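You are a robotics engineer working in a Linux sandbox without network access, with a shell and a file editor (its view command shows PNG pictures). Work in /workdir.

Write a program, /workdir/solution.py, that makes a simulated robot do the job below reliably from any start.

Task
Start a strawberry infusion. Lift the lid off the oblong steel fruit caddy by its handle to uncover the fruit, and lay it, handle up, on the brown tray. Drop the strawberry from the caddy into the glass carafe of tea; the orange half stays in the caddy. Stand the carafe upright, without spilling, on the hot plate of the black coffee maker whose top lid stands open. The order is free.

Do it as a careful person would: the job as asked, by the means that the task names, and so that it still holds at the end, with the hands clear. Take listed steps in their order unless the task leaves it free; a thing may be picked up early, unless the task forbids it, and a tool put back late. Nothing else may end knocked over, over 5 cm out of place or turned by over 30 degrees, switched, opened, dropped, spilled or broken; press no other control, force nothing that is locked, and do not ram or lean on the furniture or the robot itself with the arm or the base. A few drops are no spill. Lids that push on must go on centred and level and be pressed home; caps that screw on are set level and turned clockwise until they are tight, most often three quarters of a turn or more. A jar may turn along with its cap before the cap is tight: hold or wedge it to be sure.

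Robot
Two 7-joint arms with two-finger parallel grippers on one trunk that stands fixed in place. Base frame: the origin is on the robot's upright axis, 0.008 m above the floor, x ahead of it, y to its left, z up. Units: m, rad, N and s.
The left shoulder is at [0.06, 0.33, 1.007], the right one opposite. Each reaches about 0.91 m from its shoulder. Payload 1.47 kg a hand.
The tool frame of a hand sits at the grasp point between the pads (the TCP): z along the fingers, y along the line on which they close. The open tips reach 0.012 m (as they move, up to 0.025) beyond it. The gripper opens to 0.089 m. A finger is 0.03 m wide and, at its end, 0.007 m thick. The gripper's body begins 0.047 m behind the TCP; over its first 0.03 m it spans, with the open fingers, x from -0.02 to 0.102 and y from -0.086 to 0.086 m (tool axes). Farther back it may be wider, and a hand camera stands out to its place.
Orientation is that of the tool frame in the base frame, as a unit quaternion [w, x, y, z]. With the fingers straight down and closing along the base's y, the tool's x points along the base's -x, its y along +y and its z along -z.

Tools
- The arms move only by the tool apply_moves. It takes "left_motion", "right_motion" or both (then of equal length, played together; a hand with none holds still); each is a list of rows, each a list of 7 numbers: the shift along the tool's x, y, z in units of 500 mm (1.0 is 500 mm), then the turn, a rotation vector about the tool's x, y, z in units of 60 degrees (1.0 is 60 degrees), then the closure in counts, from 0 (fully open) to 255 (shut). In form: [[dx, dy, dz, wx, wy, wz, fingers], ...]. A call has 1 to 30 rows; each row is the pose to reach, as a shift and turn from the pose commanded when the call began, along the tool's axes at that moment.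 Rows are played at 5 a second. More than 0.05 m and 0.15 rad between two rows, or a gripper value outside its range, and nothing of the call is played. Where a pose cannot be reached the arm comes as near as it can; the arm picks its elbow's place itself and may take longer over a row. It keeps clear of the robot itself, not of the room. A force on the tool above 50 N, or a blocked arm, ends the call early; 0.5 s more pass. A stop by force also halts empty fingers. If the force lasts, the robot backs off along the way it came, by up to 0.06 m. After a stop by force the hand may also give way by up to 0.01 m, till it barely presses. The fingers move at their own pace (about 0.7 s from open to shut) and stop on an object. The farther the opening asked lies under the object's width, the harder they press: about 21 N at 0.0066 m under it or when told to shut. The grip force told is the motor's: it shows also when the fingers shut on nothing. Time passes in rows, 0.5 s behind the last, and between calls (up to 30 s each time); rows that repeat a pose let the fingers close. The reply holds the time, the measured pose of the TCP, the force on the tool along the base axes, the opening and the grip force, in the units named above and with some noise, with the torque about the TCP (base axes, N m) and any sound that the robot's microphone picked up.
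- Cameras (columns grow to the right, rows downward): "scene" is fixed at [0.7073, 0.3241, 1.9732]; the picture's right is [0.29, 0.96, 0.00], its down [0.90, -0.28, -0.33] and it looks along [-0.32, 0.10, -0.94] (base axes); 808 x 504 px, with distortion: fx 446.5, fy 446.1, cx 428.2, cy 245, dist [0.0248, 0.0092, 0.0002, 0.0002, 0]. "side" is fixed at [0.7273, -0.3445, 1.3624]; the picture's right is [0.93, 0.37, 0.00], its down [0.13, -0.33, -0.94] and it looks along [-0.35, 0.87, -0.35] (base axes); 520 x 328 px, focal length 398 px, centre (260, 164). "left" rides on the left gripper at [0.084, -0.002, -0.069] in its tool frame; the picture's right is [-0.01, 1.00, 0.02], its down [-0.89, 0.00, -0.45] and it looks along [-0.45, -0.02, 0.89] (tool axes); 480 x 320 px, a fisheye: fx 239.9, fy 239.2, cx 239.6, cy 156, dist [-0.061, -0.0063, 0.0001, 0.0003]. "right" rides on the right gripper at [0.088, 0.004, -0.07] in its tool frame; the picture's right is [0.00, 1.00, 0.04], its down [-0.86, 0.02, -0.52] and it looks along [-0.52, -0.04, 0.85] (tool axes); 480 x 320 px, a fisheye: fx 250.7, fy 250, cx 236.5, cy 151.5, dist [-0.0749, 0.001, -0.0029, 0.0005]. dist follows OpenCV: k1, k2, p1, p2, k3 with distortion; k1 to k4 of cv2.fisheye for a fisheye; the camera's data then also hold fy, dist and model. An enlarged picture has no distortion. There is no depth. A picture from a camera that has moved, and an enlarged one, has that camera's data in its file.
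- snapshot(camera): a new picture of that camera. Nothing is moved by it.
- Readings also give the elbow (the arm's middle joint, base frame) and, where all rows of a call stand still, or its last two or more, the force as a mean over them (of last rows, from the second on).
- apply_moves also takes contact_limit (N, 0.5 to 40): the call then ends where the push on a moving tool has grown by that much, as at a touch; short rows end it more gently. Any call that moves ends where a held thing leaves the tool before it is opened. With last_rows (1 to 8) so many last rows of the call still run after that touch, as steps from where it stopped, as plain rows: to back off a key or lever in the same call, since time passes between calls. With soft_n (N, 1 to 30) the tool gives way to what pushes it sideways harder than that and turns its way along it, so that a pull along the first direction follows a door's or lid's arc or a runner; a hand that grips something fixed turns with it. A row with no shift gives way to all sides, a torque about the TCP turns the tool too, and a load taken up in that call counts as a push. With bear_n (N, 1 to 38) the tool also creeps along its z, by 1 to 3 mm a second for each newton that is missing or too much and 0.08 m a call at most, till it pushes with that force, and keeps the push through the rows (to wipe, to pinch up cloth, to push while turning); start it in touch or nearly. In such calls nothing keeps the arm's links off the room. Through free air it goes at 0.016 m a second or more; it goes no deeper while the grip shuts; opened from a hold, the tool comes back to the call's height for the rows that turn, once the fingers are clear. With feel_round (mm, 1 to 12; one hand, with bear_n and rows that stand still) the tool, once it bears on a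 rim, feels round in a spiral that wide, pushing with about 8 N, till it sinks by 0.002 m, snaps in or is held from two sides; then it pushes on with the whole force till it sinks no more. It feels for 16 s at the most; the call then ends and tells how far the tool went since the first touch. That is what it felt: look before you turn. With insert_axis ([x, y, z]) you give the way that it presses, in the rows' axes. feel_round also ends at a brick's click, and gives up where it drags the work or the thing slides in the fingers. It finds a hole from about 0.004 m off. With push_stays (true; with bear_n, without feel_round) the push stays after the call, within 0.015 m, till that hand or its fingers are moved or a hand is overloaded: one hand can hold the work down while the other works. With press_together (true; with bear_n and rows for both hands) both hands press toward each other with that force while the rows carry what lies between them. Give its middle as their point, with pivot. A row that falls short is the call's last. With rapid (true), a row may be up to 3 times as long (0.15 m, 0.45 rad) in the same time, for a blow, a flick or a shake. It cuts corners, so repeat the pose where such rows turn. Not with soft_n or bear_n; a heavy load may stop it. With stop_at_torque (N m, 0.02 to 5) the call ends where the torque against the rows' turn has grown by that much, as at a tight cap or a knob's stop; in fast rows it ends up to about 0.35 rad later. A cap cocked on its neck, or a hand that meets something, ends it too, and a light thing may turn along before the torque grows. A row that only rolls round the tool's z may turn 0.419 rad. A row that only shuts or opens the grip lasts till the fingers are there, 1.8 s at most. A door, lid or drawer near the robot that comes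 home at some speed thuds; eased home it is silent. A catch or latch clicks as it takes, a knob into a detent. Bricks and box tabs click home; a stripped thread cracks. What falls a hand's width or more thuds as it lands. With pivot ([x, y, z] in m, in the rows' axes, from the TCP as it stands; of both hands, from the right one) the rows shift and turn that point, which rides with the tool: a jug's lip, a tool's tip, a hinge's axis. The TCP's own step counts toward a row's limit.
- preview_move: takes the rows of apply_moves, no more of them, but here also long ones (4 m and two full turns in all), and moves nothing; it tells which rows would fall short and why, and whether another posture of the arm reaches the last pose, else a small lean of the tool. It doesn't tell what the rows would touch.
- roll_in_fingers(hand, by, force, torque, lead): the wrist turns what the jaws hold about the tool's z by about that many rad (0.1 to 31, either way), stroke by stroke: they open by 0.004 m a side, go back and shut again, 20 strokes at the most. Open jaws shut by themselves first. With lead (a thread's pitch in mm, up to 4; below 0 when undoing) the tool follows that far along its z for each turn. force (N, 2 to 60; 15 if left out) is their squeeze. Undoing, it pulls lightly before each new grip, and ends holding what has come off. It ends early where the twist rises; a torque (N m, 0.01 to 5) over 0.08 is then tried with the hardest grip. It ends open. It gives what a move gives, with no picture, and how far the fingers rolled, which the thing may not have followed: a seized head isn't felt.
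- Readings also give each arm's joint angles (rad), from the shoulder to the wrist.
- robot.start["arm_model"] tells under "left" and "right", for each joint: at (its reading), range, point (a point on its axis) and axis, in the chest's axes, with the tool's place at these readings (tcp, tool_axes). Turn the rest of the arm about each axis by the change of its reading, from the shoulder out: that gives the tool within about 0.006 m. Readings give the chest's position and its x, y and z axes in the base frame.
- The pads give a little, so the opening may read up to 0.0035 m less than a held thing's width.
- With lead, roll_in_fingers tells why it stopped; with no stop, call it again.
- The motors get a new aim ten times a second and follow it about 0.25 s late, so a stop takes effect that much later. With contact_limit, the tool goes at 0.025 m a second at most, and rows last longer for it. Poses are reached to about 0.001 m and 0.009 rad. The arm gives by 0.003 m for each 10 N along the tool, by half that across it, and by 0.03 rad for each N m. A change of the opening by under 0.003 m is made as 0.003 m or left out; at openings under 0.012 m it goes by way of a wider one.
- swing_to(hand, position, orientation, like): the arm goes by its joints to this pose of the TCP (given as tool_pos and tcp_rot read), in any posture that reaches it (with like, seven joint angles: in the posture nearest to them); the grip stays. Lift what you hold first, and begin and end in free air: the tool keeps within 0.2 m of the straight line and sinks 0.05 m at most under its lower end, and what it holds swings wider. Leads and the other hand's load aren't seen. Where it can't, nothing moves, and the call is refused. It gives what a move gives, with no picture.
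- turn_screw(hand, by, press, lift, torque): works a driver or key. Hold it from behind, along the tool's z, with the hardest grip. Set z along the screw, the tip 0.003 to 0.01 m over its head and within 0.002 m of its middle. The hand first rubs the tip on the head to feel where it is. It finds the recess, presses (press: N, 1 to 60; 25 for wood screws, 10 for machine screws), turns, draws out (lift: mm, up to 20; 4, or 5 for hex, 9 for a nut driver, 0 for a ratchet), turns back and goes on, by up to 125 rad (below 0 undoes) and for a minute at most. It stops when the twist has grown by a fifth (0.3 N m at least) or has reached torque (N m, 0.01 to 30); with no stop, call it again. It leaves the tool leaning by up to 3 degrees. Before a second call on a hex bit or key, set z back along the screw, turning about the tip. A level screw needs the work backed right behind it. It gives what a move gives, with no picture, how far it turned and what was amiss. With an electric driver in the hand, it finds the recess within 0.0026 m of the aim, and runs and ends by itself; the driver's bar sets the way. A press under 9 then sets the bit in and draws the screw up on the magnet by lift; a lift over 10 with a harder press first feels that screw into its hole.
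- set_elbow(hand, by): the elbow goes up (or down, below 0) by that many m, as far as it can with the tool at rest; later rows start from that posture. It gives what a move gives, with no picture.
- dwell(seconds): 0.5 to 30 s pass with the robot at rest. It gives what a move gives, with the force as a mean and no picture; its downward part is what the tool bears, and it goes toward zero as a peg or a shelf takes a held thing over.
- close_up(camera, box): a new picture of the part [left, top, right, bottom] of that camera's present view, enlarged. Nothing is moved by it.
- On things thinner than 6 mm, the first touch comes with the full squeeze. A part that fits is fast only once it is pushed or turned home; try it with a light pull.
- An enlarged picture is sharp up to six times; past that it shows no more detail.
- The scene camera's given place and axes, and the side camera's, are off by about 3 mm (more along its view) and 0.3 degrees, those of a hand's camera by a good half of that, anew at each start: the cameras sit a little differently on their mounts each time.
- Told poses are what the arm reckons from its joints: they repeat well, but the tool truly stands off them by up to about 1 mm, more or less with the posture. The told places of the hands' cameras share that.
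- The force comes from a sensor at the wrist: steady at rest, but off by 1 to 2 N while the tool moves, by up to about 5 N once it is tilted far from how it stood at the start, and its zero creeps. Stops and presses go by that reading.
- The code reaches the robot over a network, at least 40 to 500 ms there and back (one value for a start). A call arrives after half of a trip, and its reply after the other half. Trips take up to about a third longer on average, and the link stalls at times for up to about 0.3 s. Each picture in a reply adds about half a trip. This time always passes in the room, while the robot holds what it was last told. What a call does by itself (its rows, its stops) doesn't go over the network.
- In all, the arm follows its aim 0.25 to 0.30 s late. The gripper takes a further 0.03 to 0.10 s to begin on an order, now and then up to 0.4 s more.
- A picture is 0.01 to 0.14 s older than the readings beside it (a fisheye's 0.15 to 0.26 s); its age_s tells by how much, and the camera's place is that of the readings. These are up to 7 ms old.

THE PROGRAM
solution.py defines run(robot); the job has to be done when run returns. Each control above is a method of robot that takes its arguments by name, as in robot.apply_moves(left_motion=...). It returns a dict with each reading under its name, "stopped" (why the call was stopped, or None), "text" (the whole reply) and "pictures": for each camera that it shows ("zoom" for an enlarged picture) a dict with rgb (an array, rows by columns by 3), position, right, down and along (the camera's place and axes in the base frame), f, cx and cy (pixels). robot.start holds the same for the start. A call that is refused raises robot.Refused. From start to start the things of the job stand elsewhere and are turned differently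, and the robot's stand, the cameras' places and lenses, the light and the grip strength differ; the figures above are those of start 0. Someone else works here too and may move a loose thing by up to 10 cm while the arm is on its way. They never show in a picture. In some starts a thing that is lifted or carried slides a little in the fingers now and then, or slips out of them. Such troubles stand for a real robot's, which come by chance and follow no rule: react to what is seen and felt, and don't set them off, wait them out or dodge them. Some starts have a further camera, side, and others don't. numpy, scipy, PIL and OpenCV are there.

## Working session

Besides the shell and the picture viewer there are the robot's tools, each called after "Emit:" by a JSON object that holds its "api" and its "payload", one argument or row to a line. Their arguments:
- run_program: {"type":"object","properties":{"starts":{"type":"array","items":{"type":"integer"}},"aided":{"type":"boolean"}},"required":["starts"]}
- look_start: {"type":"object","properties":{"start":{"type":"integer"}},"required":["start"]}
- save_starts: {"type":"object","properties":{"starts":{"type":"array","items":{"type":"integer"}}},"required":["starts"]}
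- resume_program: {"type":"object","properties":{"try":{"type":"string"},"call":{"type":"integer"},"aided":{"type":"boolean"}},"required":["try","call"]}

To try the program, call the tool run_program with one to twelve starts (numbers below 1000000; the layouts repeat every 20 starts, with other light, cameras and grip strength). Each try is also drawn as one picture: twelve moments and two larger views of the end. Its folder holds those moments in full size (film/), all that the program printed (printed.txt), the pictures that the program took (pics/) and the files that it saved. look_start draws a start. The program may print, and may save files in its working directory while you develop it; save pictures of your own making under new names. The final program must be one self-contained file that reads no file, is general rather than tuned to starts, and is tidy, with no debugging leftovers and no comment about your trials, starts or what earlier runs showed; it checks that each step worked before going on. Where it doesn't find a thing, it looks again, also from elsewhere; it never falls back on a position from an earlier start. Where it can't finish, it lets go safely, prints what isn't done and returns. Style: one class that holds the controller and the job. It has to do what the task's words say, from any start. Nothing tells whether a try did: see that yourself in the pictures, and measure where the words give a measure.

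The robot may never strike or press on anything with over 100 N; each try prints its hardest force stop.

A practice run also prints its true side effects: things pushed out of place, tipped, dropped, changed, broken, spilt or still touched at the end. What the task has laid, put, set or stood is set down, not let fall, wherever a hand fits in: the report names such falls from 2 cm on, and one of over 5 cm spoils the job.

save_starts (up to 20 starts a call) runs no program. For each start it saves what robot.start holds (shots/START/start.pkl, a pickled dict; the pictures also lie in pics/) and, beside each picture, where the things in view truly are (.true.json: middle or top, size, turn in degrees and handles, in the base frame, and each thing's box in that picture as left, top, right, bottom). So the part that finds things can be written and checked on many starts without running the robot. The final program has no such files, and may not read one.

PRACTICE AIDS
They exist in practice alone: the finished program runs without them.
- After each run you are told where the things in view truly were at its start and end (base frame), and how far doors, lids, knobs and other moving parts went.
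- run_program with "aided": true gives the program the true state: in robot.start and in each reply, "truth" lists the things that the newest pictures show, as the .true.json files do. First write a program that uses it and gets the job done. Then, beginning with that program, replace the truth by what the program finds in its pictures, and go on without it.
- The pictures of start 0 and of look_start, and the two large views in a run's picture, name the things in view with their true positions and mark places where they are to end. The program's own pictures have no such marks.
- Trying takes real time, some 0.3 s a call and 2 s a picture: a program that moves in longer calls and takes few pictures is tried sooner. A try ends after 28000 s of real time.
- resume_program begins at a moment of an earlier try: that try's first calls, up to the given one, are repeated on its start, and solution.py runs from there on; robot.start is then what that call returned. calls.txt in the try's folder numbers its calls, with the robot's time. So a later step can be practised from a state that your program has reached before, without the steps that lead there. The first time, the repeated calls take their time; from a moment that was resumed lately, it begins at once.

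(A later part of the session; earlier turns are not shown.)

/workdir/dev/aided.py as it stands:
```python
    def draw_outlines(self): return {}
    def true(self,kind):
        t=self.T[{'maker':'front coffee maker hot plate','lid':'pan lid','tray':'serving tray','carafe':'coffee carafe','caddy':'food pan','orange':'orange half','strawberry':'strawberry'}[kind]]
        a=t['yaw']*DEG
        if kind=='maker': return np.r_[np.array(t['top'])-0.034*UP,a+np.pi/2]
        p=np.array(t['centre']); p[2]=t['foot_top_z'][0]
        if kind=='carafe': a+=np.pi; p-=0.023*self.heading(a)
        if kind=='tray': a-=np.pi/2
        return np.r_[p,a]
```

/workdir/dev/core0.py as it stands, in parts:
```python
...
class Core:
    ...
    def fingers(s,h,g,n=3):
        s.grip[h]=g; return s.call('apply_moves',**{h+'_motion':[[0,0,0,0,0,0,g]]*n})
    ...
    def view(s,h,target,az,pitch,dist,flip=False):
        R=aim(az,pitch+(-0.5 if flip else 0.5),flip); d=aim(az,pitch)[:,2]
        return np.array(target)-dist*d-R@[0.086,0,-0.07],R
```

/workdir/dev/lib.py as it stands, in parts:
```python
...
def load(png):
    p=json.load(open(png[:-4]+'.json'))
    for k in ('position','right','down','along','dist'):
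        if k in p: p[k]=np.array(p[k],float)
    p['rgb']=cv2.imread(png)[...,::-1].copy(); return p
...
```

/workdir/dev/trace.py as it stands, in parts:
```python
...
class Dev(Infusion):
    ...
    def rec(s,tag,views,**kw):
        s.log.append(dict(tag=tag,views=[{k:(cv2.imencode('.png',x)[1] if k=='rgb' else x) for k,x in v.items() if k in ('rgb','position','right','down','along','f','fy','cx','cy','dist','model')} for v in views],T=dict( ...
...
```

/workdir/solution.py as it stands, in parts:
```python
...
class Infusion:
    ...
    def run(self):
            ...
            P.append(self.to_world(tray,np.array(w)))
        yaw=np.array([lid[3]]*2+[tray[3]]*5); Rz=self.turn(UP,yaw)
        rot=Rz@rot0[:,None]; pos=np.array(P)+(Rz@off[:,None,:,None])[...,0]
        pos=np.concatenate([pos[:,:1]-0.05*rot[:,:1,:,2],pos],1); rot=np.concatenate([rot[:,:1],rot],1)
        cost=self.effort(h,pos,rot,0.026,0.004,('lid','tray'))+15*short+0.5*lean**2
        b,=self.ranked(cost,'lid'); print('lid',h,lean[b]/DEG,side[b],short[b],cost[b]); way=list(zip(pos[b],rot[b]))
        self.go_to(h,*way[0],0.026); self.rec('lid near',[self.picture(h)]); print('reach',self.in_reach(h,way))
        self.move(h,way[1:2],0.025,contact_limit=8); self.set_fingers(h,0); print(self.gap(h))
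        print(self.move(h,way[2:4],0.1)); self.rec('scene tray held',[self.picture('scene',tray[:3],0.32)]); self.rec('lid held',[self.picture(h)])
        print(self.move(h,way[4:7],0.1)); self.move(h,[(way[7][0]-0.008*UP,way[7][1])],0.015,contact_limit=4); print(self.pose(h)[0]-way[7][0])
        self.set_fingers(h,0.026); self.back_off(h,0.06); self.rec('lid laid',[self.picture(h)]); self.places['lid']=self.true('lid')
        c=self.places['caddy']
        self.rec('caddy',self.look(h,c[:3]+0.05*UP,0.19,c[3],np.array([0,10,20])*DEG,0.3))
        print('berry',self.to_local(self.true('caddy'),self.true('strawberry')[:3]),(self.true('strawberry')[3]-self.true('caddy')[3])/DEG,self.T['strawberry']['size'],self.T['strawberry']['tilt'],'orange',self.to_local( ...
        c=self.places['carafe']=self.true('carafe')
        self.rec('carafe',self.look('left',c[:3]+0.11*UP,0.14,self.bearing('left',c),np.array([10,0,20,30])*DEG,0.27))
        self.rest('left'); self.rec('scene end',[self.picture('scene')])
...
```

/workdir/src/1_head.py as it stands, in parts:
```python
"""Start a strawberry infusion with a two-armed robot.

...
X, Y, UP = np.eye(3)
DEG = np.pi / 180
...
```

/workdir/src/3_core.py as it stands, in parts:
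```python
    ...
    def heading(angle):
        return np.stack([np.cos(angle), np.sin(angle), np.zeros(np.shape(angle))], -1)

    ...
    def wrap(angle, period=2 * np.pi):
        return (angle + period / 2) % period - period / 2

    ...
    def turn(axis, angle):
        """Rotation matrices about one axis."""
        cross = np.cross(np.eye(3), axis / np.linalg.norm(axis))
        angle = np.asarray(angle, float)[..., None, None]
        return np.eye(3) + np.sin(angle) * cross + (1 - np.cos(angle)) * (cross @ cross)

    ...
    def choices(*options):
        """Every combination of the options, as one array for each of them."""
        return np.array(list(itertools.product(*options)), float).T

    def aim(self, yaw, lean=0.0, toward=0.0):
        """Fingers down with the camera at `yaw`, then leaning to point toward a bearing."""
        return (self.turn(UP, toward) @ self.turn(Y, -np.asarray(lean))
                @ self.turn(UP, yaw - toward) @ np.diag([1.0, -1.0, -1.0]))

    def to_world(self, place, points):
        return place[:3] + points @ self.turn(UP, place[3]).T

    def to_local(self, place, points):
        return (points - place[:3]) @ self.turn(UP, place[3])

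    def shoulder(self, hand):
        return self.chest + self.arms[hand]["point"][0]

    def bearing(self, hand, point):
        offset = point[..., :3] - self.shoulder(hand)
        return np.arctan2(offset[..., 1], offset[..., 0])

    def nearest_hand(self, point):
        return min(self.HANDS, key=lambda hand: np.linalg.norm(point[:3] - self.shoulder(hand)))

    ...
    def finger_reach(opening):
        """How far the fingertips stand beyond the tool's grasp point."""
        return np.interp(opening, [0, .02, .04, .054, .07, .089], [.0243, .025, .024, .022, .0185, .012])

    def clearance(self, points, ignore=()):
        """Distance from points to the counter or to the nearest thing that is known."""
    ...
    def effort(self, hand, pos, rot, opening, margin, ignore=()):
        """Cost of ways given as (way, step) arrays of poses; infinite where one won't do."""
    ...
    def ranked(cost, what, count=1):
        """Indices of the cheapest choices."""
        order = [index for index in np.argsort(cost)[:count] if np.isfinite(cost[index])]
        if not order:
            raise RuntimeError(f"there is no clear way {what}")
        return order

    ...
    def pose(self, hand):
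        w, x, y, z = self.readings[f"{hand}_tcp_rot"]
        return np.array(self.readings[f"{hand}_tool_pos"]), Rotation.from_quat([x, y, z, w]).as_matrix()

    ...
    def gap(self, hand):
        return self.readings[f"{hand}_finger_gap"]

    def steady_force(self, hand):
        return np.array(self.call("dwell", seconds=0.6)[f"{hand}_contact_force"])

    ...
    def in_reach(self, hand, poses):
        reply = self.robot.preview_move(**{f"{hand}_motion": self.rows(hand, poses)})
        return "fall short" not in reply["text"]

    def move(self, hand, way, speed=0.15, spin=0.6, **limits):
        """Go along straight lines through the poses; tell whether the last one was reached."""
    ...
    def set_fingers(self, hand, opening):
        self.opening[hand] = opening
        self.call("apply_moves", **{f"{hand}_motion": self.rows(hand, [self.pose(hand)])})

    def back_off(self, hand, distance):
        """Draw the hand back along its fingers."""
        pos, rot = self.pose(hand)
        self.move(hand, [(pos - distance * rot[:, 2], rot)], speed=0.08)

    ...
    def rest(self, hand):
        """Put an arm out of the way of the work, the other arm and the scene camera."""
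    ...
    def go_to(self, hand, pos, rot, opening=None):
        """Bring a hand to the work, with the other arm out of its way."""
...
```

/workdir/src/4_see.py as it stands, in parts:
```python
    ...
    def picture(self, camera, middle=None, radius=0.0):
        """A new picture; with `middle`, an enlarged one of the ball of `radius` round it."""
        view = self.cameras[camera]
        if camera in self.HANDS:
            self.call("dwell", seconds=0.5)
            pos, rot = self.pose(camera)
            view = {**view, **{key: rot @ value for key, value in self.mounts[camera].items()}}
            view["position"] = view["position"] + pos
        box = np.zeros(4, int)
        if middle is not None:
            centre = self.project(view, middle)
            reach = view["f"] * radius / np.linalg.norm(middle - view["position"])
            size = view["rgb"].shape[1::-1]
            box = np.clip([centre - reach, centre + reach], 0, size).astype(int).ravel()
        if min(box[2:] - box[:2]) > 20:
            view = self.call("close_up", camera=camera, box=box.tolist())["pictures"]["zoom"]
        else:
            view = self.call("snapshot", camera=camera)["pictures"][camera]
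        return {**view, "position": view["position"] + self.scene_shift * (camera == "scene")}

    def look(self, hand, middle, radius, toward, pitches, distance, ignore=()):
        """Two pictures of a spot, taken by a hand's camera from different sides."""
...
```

View /tmp/m.png

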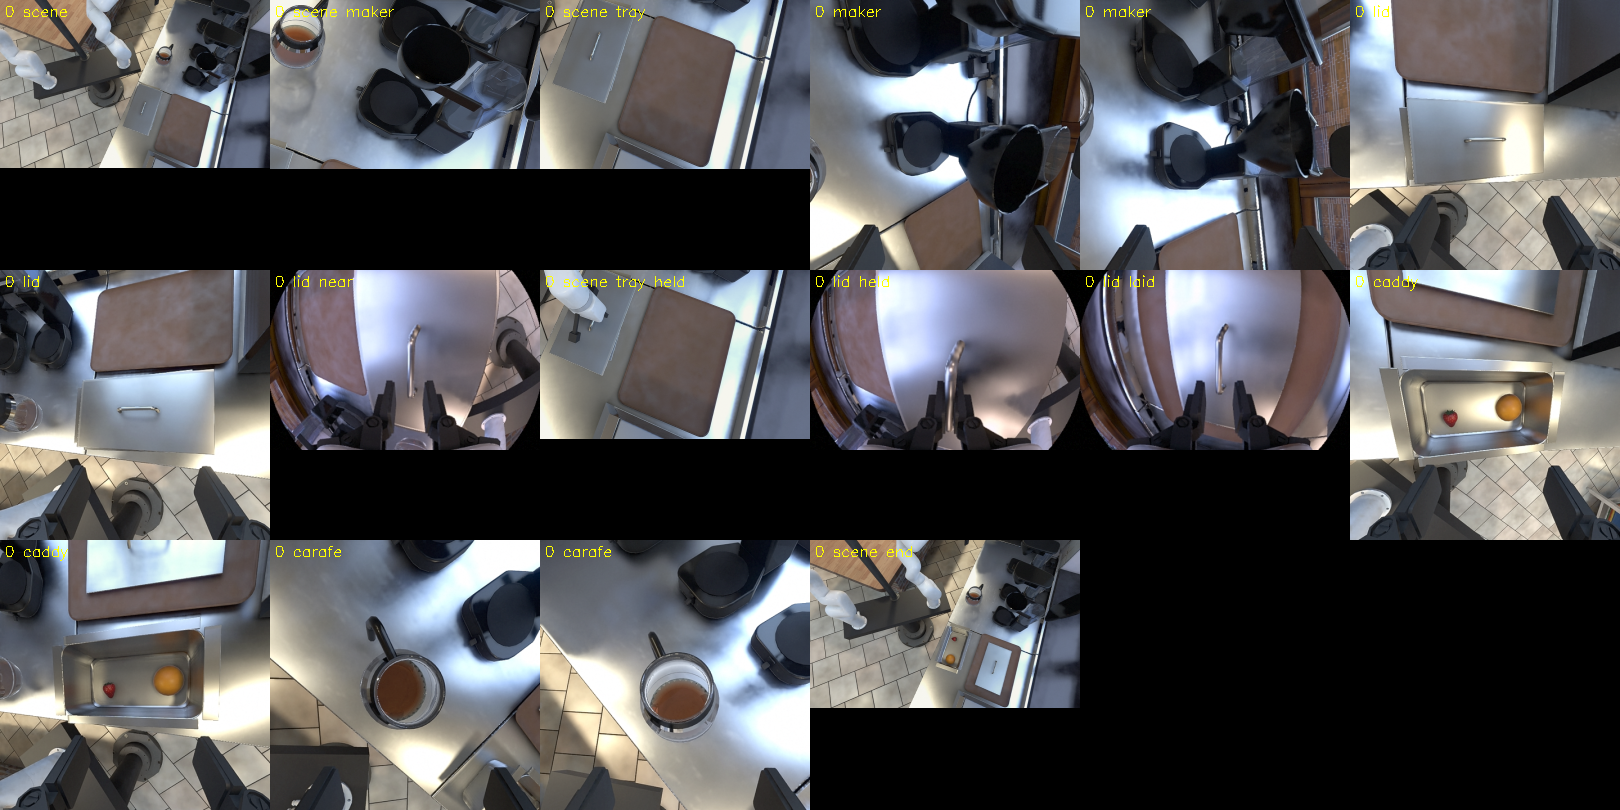

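```bash
cd /workdir; python3 - <<'E'
s=open('src/4_see.py').read()
s=s.replace('''            reach = view["f"] * radius / np.linalg.norm(middle - view["position"])
''','''            reach = radius / np.linalg.norm(middle - view["position"])
            if view.get("model") == "fisheye":
                reach = np.arctan(reach * 2 ** 0.5) / 2 ** 0.5
            reach *= view["f"]
''')
open('src/4_see.py','w').write(s)
E
cat > src/6_job.py <<'E'
    # ------------------------------------------------------------------ handling

    def riding(self, places, grip, grip_rot):
        """Tool poses that hold a thing in one grip at each of its places."""
        turns = self.turn(UP, places[..., 3])
        return places[..., :3] + (turns @ grip[..., None])[..., 0], turns @ grip_rot

    @staticmethod
    def with_approach(pos, rot, distance):
        """Ways that also begin and end a little back along the fingers."""
        back = pos - distance * rot[..., 2]
        return (np.concatenate([back[:, :1], pos, back[:, -1:]], 1),
                np.concatenate([rot[:, :1], rot, rot[:, -1:]], 1))

    def take_handle(self, hand, kind, way, opening, thickness):
        """Grip a handle at the second pose of a way; tell whether it is in the fingers."""
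        self.go_to(hand, *way[0], opening)
        if not self.in_reach(hand, way[1:-1]) or not self.still_there(hand, kind):
            return False
        if self.move(hand, way[1:2], speed=0.025, contact_limit=7):
            self.set_fingers(hand, 0)
            if abs(self.gap(hand) - thickness) < 0.004:
                self.load = (hand, kind, self.gap(hand))
                return True
        self.release(hand, opening)
        return False

    def holding(self):
        hand, _, width = self.load
        return abs(self.gap(hand) - width) < 0.003

    def set_down(self, hand, pos, rot, force):
        """Lower a held thing until it is borne; tell whether that was at the expected height."""
        for _ in range(3):
            self.move(hand, [(pos - 0.010 * UP, rot)], speed=0.012, contact_limit=force)
            if abs(self.pose(hand)[0][2] - pos[2]) < 0.008:
                return True
            if self.steady_force(hand)[2] > force:
                break
        return False

    def release(self, hand, opening):
        self.set_fingers(hand, opening)
        self.load = None
        self.back_off(hand, 0.06)

    # ------------------------------------------------------------------ the lid

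    def lid_track(self, short):
        """Places of the lid, low over all that is in its way, to `short` of the tray's middle."""
        lid, tray = self.places["lid"], self.places["tray"]
        x, y, _ = self.to_local(tray, lid[:3])
        yaw = lid[3] + self.wrap(tray[3] - lid[3], np.pi)
        flat = [(x, y, 0), (x, y / 2, 0)] + [(along, 0, 0) for along in np.linspace(x, -short, 12)]
        track = np.c_[self.to_world(tray, np.array(flat)), [lid[3], (lid[3] + yaw) / 2] + 12 * [yaw]]
        sheet = (self.choices(np.linspace(-1, 1, 7), np.linspace(-1, 1, 12), [0]).T
                 * np.r_[self.LID_HALF, 0])
        lifts = np.arange(0.03, 0.2, 0.005)
        points = np.array([self.to_world(place, sheet) for place in track])
        free = self.clearance(points + lifts[:, None, None, None] * UP, ("lid",)).min(2) > 0.019
        need = np.pad(lifts[free.argmax(0)], 1)
        track[:, 2] += np.max([need[:-2], need[1:-1], need[2:]], 0)
        track[:3, 2] = np.maximum(track[:3, 2], lid[2] + 0.02)
        ends = np.tile(track[-1], (2, 1))
        ends[:, 2] = self.counter + self.TRAY_FLOOR + np.array([0.014, 0])
        return np.vstack([lid, track, ends])

    def plan_lid(self, hand):
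        """A way from the lid's handle to the tray, with the least lean that reaches there."""
        shorts = np.array([0, 0.01, 0.02, 0.03])
        tracks = np.array([self.lid_track(short) for short in shorts])
        which, lean, side = self.choices(range(4), np.arange(0, 43, 3) * DEG, (-90 * DEG, 90 * DEG))
        outward = np.pi * (np.cos(tracks[0, -1, 3] - self.bearing(hand, tracks[0, -1])) < 0)
        grip_rot = self.aim(side, lean, outward)
        depth = np.minimum(0.019, (0.024 - 0.02 * np.sin(lean)) / np.cos(lean))
        grip = self.LID_BAR * UP - (self.finger_reach(0.02) - depth)[:, None] * grip_rot[..., 2]
        pos, rot = self.with_approach(
            *self.riding(tracks[which.astype(int)], grip[:, None], grip_rot[:, None]), 0.05)
        cost = self.effort(hand, pos, rot, 0.026, 0.005, ("lid", "tray", "counter"))
        best, = self.ranked(cost + 0.15 * which + 0.5 * lean ** 2, "to take the lid to the tray")
        return list(zip(pos[best], rot[best]))

    def lay_lid(self):
        """One attempt at moving the lid to the tray; tell whether it lies there."""
        tray = self.sight("tray").copy()
        hand = self.nearest_hand(tray)
        self.locate(hand, "lid")
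        way = self.plan_lid(hand)
        if not self.take_handle(hand, "lid", way, 0.026, 0.008):
            return False
        self.move(hand, way[2:5], speed=0.08)
        self.note('lid held')
        self.move(hand, way[5:-2], speed=0.12)
        self.note('lid low')
        print('set', self.set_down(hand, *way[-2], 4))
        self.release(hand, 0.026)
        self.still_there(hand, "lid")
        return True

    # ------------------------------------------------------------------ the carafe

    def carafe_lift(self, tracks):
        """Tracks of the carafe raised just clear of the counter, the maker's base and its plate."""
        distance = np.linalg.norm(tracks[..., :2] - self.places["maker"][:2], axis=-1)
        over_plate = np.interp(distance, [.075, .10, .15, .19], [.003, .018, .018, -.018])
        raised = tracks.copy()
        raised[..., 2] = self.counter + self.PLATE_HEIGHT + over_plate
        return raised

    def carafe_room(self, places, ignore=()):
        """How far the carafe would be from other things at each of the places."""
        ring = self.heading(np.arange(0, 360, 30) * DEG)
        shell = np.vstack([.065 * ring + .045 * UP, .058 * ring + .085 * UP, .05 * ring + .134 * UP,
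                           [(.105, 0, .04), (.115, 0, .08), (.10, 0, .125)]])
        points = places[..., None, :3] + shell @ self.turn(UP, places[..., 3]).swapaxes(-1, -2)
        return self.clearance(points, ("carafe", "counter", *ignore)).min(-1)

    def carry_effort(self, hand, tracks, grip, grip_rot):
        """Cost and tool poses of carrying the carafe along tracks, from standing to standing."""
        places = np.concatenate([tracks[:, :1], self.carafe_lift(tracks), tracks[:, -1:]], 1)
        pos, rot = self.with_approach(*self.riding(places, grip, grip_rot), 0.055)
        cost = self.effort(hand, pos, rot, 0.04, 0.008, ("carafe",))
        room = self.carafe_room(places, ("maker",))
        cost[room.min(1) < np.minimum(room[:, 0] - 0.004, 0.015)] = np.inf
        return cost, pos, rot

    def plan_docking(self, hand, starts):
        """For each start, the cost and the way of sliding the carafe onto the hot plate."""
        maker = self.places["maker"]
        asides = np.array([-45, -30, -15, 0, 15, 30, 45]) * DEG
        tracks = []
        for start, aside in itertools.product(starts, asides):
            yaw = start[3] + self.wrap(maker[3] + np.pi + aside - start[3])
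            lane = self.heading(maker[3] + np.pi + aside / 2)
            entry = min(0.19, np.linalg.norm(start[:2] - maker[:2]))
            inward = [np.r_[maker[:3] + self.PLATE_HEIGHT * UP + distance * lane, yaw]
                      for distance in (max(entry, 0.15), 0.15, 0.10, 0.075, 0)]
            tracks.append([*np.linspace(start, inward[0], 4), *inward[1:]])
        cost, pos, rot = self.carry_effort(hand, np.array(tracks), np.array([0.084, 0, 0.119]),
                                           self.aim(0, 35 * DEG, np.pi))
        cost = cost.reshape(len(starts), -1) + 0.3 * asides ** 2
        best = cost.argmin(1) + len(asides) * np.arange(len(starts))
        return cost.min(1), [list(zip(pos[index], rot[index])) for index in best]

    def plan_staging(self, hand, dropper):
        """A way to stand the carafe before the maker, ready to dock and in the dropper's reach."""
        start, maker = self.places["carafe"], self.places["maker"]
        distance, aside, yaw = self.choices((0.19, 0.23), np.array([-10, 10, 30]) * DEG,
                                            np.arange(-180, 180, 20) * DEG)
        front = maker[3] + np.pi
        stages = np.c_[maker[:3] + distance[:, None] * self.heading(front + aside), front + yaw]
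        worth = np.full(len(stages), 5.0)
        facing = np.abs(yaw) < 90 * DEG
        worth[facing] = np.minimum(self.plan_docking(hand, stages[facing])[0], 5)
        worth += 0.2 * np.abs(yaw) + 100 * np.maximum(0.04 - self.carafe_room(stages), 0)
        worth += 20 * np.maximum(np.linalg.norm(stages[:, :2] - self.shoulder(dropper)[:2], axis=1) - 0.76, 0)
        which, loop, side, lean = self.choices(range(len(stages)), (0, 1), (0, np.pi),
                                               np.array([0, 7, 14, 21]) * DEG)
        ends = stages[which.astype(int)]
        swivel = self.wrap(ends[:, 3] - start[3])
        swivel -= loop * 2 * np.pi * np.sign(swivel)
        ends[:, 3] = start[3] + swivel
        keep = np.abs(swivel) < 230 * DEG
        grip_rot = self.aim(side, lean, self.bearing(hand, start) - start[3])[keep]
        grip = np.outer(0.072 + 0.018 * np.abs(grip_rot[:, 0, 2]), X) + 0.127 * UP
        cost, pos, rot = self.carry_effort(hand, np.linspace(start, ends[keep], 7, axis=1),
                                           grip[:, None], grip_rot[:, None])
        best, = self.ranked(cost + (worth[which.astype(int)] + 3 * lean)[keep], "to turn the carafe")
        print('stage', (which[keep][best], swivel[keep][best]/DEG, side[keep][best], lean[keep][best]/DEG), cost[best], worth[int(which[keep][best])], self.to_local(maker, ends[keep][best][:3]))
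        return list(zip(pos[best], rot[best])), ends[keep][best]

    def stage_carafe(self, hand, dropper):
        """Turn and shift the carafe by its handle, gripped from above."""
        way, stage = self.plan_staging(hand, dropper)
        if not self.take_handle(hand, "carafe", way, 0.04, 0.0137):
            return
        self.note('carafe top gripped')
        self.move(hand, way[2:3], speed=0.03)
        self.note('carafe top held')
        self.move(hand, way[3:-2], speed=0.08, spin=0.5)
        self.note('carafe top held')
        print('set', self.set_down(hand, *way[-2], 8))
        self.release(hand, 0.04)
        self.places["carafe"] = stage

    def stand_carafe(self):
        """One attempt at standing the carafe on the hot plate; tell whether it stands there."""
        hand = self.nearest_hand(self.places["maker"])
        carafe = self.locate(hand, "carafe")
        (cost,), (way,) = self.plan_docking(hand, [carafe])
        print('dock cost', cost)
        if cost > 1.3:
            self.stage_carafe(hand, hand)
            return False
        if not self.take_handle(hand, "carafe", way, 0.04, 0.0137):
            return False
        self.note('carafe gripped')
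        self.move(hand, way[2:3], speed=0.03)
        self.note('carafe held')
        self.move(hand, way[3:-5], speed=0.08, spin=0.5)
        self.note('carafe held')
        print('in', self.move(hand, way[-5:-2], speed=0.025, contact_limit=8))
        self.note('carafe in')
        self.probe(hand, way)
        print('set', self.set_down(hand, *way[-2], 8))
        self.release(hand, 0.04)
        self.still_there(hand, "carafe")
        return True

    # ------------------------------------------------------------------ the strawberry

    def plan_pick(self, hand, berry):
        """Cost, way and opening for taking the strawberry from above without touching anything."""
        middle, radii, long_axis = berry
        yaw, lean, toward = self.choices(np.arange(0, 360, 15) * DEG, np.arange(4, 30, 6) * DEG,
                                         self.bearing(hand, middle) + np.arange(0, 360, 45) * DEG)
        rot = self.aim(yaw, lean, toward)
        opening = 2 * radii[0] + 0.012
        askew, sideways = np.abs(rot[..., 1] @ self.heading(long_axis)), np.abs(rot[:, 2, 1])
        droop = 0.016 * np.abs(rot[:, 2, 0]) + (opening / 2 + 0.007) * sideways
        depth = (radii[2] - 0.003 - droop) / np.cos(lean)
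        grip = middle - (self.finger_reach(0.03) - depth)[:, None] * rot[..., 2]
        near = grip - 0.03 * rot[..., 2]
        pos = np.stack([near + 0.10 * UP, near + 0.03 * UP, near, grip], 1)
        cost = self.effort(hand, pos, rot[:, None], opening, 0.002, ("counter",))
        cost += 0.4 * askew ** 2 + 150 * np.maximum(0.009 - depth, 0)
        best = cost.argmin()
        print('pick', hand, cost[best], np.array([yaw[best], lean[best], toward[best]]) / DEG, depth[best], askew[best])
        return cost[best], [(point, rot[best]) for point in pos[best]], opening

    def plan_drop(self, hand, start, held):
        """A way from a pose to where the strawberry, `held` in the tool frame, is at the mouth."""
        mouth = self.places["carafe"][:3] + self.RIM_HEIGHT * UP
        toward, side, lean, height = self.choices(
            self.bearing(hand, mouth) + np.arange(-90, 91, 30) * DEG, (0, np.pi),
            np.arange(0, 56, 11) * DEG, (-0.005, 0.005, 0.02))
        rot = self.aim(toward + side, lean, toward)
        low = mouth + height[:, None] * UP - rot @ held
        pos = np.stack([np.broadcast_to(start[0], low.shape), low + (0.07 - height[:, None]) * UP, low], 1)
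        rot = np.stack([np.broadcast_to(start[1], rot.shape), rot, rot], 1)
        cost = self.effort(hand, pos, rot, 0.046, 0.003) + 8 * height + 0.3 * lean
        cost[(rot[:, 0, :, 0] * rot[:, 1, :, 0]).sum(1) < -0.5] = np.inf
        best, = self.ranked(cost, "to the carafe's mouth")
        print('drop', cost[best], lean[best] / DEG, height[best])
        return list(zip(pos[best], rot[best]))[1:]

    def drop_strawberry(self):
        berry = self.find_strawberry()
        carafe = self.sight("carafe")
        picks = {hand: self.plan_pick(hand, berry) for hand in self.HANDS}
        too_far = {hand: np.linalg.norm((carafe[:3] - self.shoulder(hand))[:2]) > 0.85 for hand in picks}
        hand = min(picks, key=lambda name: picks[name][0] + 1.5 * too_far[name])
        cost, way, opening = picks[hand]
        if too_far[hand]:
            carrier = self.nearest_hand(carafe)
            self.locate(carrier, "carafe")
            self.stage_carafe(carrier, hand)
        held = (berry[0] - way[-1][0]) @ way[-1][1]
        hover, low = self.plan_drop(hand, way[0], held)
        self.go_to(hand, *way[0], opening)
        self.note('berry above', hand)
        self.move(hand, way[1:2], speed=0.08)
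        self.note('berry near', hand)
        print('down', self.move(hand, way[2:], speed=0.025, contact_limit=4))
        while self.opening[hand] > 0.02 and self.readings[f"{hand}_gripper_force"] < 2:
            self.set_fingers(hand, min(self.opening[hand] - 0.0032, 2 * berry[1][0] + 0.002))
        self.load = (hand, "strawberry", self.gap(hand))
        self.move(hand, way[-2::-1], speed=0.08)
        self.note('berry held')
        self.move(hand, [(way[0][0] + 0.04 * UP, way[0][1]), hover])
        self.note('berry hover')
        print('low', self.move(hand, [low], speed=0.025, contact_limit=4))
        self.note('berry low')
        self.set_fingers(hand, 0.046)
        self.load = None
        self.move(hand, [hover], speed=0.08)
        self.note('berry dropped', hand)
        return True
E
cat > dev/aided2.py <<'E'
    def note(self,tag,hand=None):
        h=hand or self.load[0]; self.rec(tag,[self.picture(h)])
        k={'lid':'pan lid','carafe':'coffee carafe','berry':'strawberry'}[tag.split()[0]]; t=self.T[k]; p,R=self.pose(h)
        print(tag,'inhand',1000*(t['centre']-p)@R,'tilt',t['tilt'],'z',1000*(np.array(t['foot_top_z'])-self.counter),'F',self.readings[h+'_contact_force'][2],self.readings[h+'_gripper_force'],self.gap(h))
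    def probe(self,hand,way):
        self.move(hand,[(way[-2][0]+0.02*UP,way[-2][1])],speed=0.01,contact_limit=3); self.note('carafe probe')
    def sight(self,kind):
        self.rec('scene',[self.picture('scene')]); self.places[kind]=self.true(kind)
        if kind=='tray': self.rec('scene tray',[self.picture('scene',self.places[kind][:3],0.32)])
        return self.places[kind]
    def locate(self,h,kind):
        p=self.places[kind]=self.true(kind) if kind!='caddy' else self.places[kind]
        z,r,tw,pit,d={'maker':(0.12,0.2,p[3],[45,35,55],0.38),'lid':(0.02,0.2,p[3],[10,25,40,55],0.3),'caddy':(0.05,0.2,p[3],[0,10,20],0.3),'carafe':(0.11,0.14,self.bearing(h,p),[10,0,20,30],0.27)}[kind]
        self.rec(kind,self.look(h,p[:3]+z*UP,r,tw,np.array(pit)*DEG,d)); self.places[kind]=self.true(kind); return self.places[kind]
    def still_there(self,h,kind):
        self.rec(kind+' near',[self.picture(h)]); t=self.true(kind); ok=np.linalg.norm(t[:2]-self.places[kind][:2])<0.004; self.places[kind]=t; return ok
    def find_strawberry(self):
        c=self.locate(self.nearest_hand(self.places['caddy']),'caddy'); t=self.T['strawberry']; self.places['orange']=self.true('orange')
        print('berry',self.to_local(c,self.true('strawberry')[:3]),(self.true('strawberry')[3]-c[3])/DEG,t['size'],t['tilt'],'orange',self.to_local(c,self.true('orange')[:3]),self.T['orange half']['tilt'])
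        return np.array(t['centre']),np.array(t['size'])/2,t['yaw']*DEG
    def run(self):
        for h in ('right','left'): self.rest(h)
        self.rec('scene first',[self.picture('scene')])
        for k in ('maker','lid','tray','carafe'): self.places[k]=self.true(k)
        m=self.places['maker']; self.counter=m[2]; tray=self.places['tray']
        self.places['caddy']=np.r_[self.places['lid'][:2],self.counter,self.places['lid'][3]]
        self.fixtures=[('shut maker',np.r_[self.to_world(m,np.array([-0.045,0.225,0])),m[3]]),('beyond',np.r_[self.to_world(tray,np.array([0.08,-0.47,0])),tray[3]])]
        self.rec('scene maker',[self.picture('scene',m[:3]+0.14*UP,0.2)])
        self.locate('left','maker')
        for step in (self.lay_lid,self.drop_strawberry,self.stand_carafe):
            for _ in range(4):
                if step(): break
        self.rec('carafe docked',self.look('left',m[:3]+0.12*UP,0.16,m[3],np.array([50,40,60])*DEG,0.32))
        self.rest('left'); self.rec('scene end',[self.picture('scene')])
E
cat src/1_head.py src/3_core.py src/4_see.py src/6_job.py dev/aided.py dev/aided2.py dev/trace.py > solution.py; python3 -c "import solution"
```

```text
(no output)
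```

Emit:
{"api": "run_program", "payload": {
  "starts": [0,4,18],
  "aided": true
}}

```text
start 0: the program ran to its end; ended at 161 s after 115 calls; force stops 0; side effects: none; picture: runs/009_start0/film.png
truly, at the start (base frame, m): pan lid middle [0.546, 0.37, 0.968], turned 53.0 degrees; serving tray middle [0.745, 0.607, 0.861], turned 141.0 degrees; coffee carafe middle [0.18, 0.671, 0.919], turned -57.0 degrees; front coffee maker hot plate top [0.412, 0.822, 0.885], turned -49.0 degrees
truly, at the end (base frame, m): pan lid middle [0.746, 0.609, 0.878], turned 51.0 degrees; serving tray middle [0.745, 0.607, 0.861], turned 141.0 degrees; strawberry middle [0.405, 0.837, 0.907], turned -150.0 degrees; coffee carafe middle [0.388, 0.819, 0.953], turned 11.0 degrees; front coffee maker hot plate top [0.412, 0.822, 0.885], turned -49.0 degrees
truly, parts that move: middle coffee maker lid turns from 0 (shut) to 100 (open) degrees: -0 at the start, -0 to -0 on the way, -0 at the end; front coffee maker switch turns from 0 (shut) to 44 (open) degrees: -0 at the start, -0 to -0 on the way, -0 at the end; middle coffee maker switch turns from 0 (shut) to 44 (open) degrees: -0 at the start, -0 to -0 on the way, -0 at the end; front coffee maker lid turns from 0 (shut) to 100 (open) degrees: 100 at the start, 100 to 100 on the way, 100 at the end; microwave door turns from 0 (shut) to 95 (open) degrees: 0 at the start, 0 to 0 on the way, 0 at the end; microwave counter left sliding door slides from 0 (shut) to 354 (open) mm: 0 at the start, 0 to 0 on the way, 0 at the end; back coffee maker lid turns from 0 (shut) to 100 (open) degrees: -0 at the start, -0 to -0 on the way, -0 at the end

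start 4: the program ran to its end; ended at 207 s after 148 calls; force stops 0; side effects: none; picture: runs/009_start4/film.png
truly, at the start (base frame, m): pan lid middle [0.594, -0.076, 0.968], turned 0.0 degrees; serving tray middle [0.902, -0.09, 0.86], turned 98.0 degrees; coffee carafe middle [0.607, 0.455, 0.918], turned 179.0 degrees; front coffee maker hot plate top [0.845, 0.305, 0.885], turned -95.0 degrees
truly, at the end (base frame, m): pan lid middle [0.872, -0.093, 0.878], turned 7.0 degrees; serving tray middle [0.902, -0.09, 0.86], turned 98.0 degrees; strawberry middle [0.837, 0.308, 0.907], turned -49.0 degrees; coffee carafe middle [0.824, 0.295, 0.952], turned 25.0 degrees; front coffee maker hot plate top [0.845, 0.305, 0.885], turned -95.0 degrees
truly, parts that move: middle coffee maker lid turns from 0 (shut) to 100 (open) degrees: -0 at the start, -0 to -0 on the way, -0 at the end; front coffee maker switch turns from 0 (shut) to 44 (open) degrees: -0 at the start, -0 to -0 on the way, -0 at the end; middle coffee maker switch turns from 0 (shut) to 44 (open) degrees: -0 at the start, -0 to -0 on the way, -0 at the end; front coffee maker lid turns from 0 (shut) to 100 (open) degrees: 100 at the start, 100 to 100 on the way, 100 at the end; microwave door turns from 0 (shut) to 95 (open) degrees: 0 at the start, 0 to 0 on the way, 0 at the end; microwave counter left sliding door slides from 0 (shut) to 354 (open) mm: 0 at the start, 0 to 0 on the way, 0 at the end; back coffee maker lid turns from 0 (shut) to 100 (open) degrees: -0 at the start, -0 to -0 on the way, -0 at the end; back coffee maker switch turns from 0 (shut) to 44 (open) degrees: -0 at the start, -0 to -0 on the way, -0 at the end

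start 18: the program ran to its end; ended at 280 s after 163 calls; force stops 0; side effects: none; picture: runs/009_start18/film.png
truly, at the start (base frame, m): pan lid middle [0.604, -0.146, 0.97], turned 11.0 degrees; serving tray middle [0.906, -0.187, 0.863], turned 87.0 degrees; coffee carafe middle [0.675, 0.148, 0.921], turned -170.0 degrees; front coffee maker hot plate top [0.891, 0.21, 0.887], turned -100.0 degrees; food pan middle [0.61, -0.143, 0.903], turned 12.0 degrees
truly, at the end (base frame, m): pan lid middle [0.877, -0.186, 0.88], turned -4.0 degrees; serving tray middle [0.906, -0.187, 0.863], turned 87.0 degrees; strawberry middle [0.925, 0.195, 0.909], turned 115.0 degrees; coffee carafe middle [0.867, 0.2, 0.955], turned 20.0 degrees; front coffee maker hot plate top [0.891, 0.21, 0.887], turned -100.0 degrees
truly, parts that move: front coffee maker switch turns from 0 (shut) to 44 (open) degrees: -0 at the start, -0 to -0 on the way, -0 at the end; middle coffee maker lid turns from 0 (shut) to 100 (open) degrees: -0 at the start, -0 to -0 on the way, -0 at the end; middle coffee maker switch turns from 0 (shut) to 44 (open) degrees: -0 at the start, -0 to -0 on the way, -0 at the end; front coffee maker lid turns from 0 (shut) to 100 (open) degrees: 100 at the start, 100 to 100 on the way, 100 at the end; microwave door turns from 0 (shut) to 95 (open) degrees: 0 at the start, 0 to 0 on the way, 0 at the end; microwave counter left sliding door slides from 0 (shut) to 354 (open) mm: 0 at the start, 0 to 0 on the way, 0 at the end
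```

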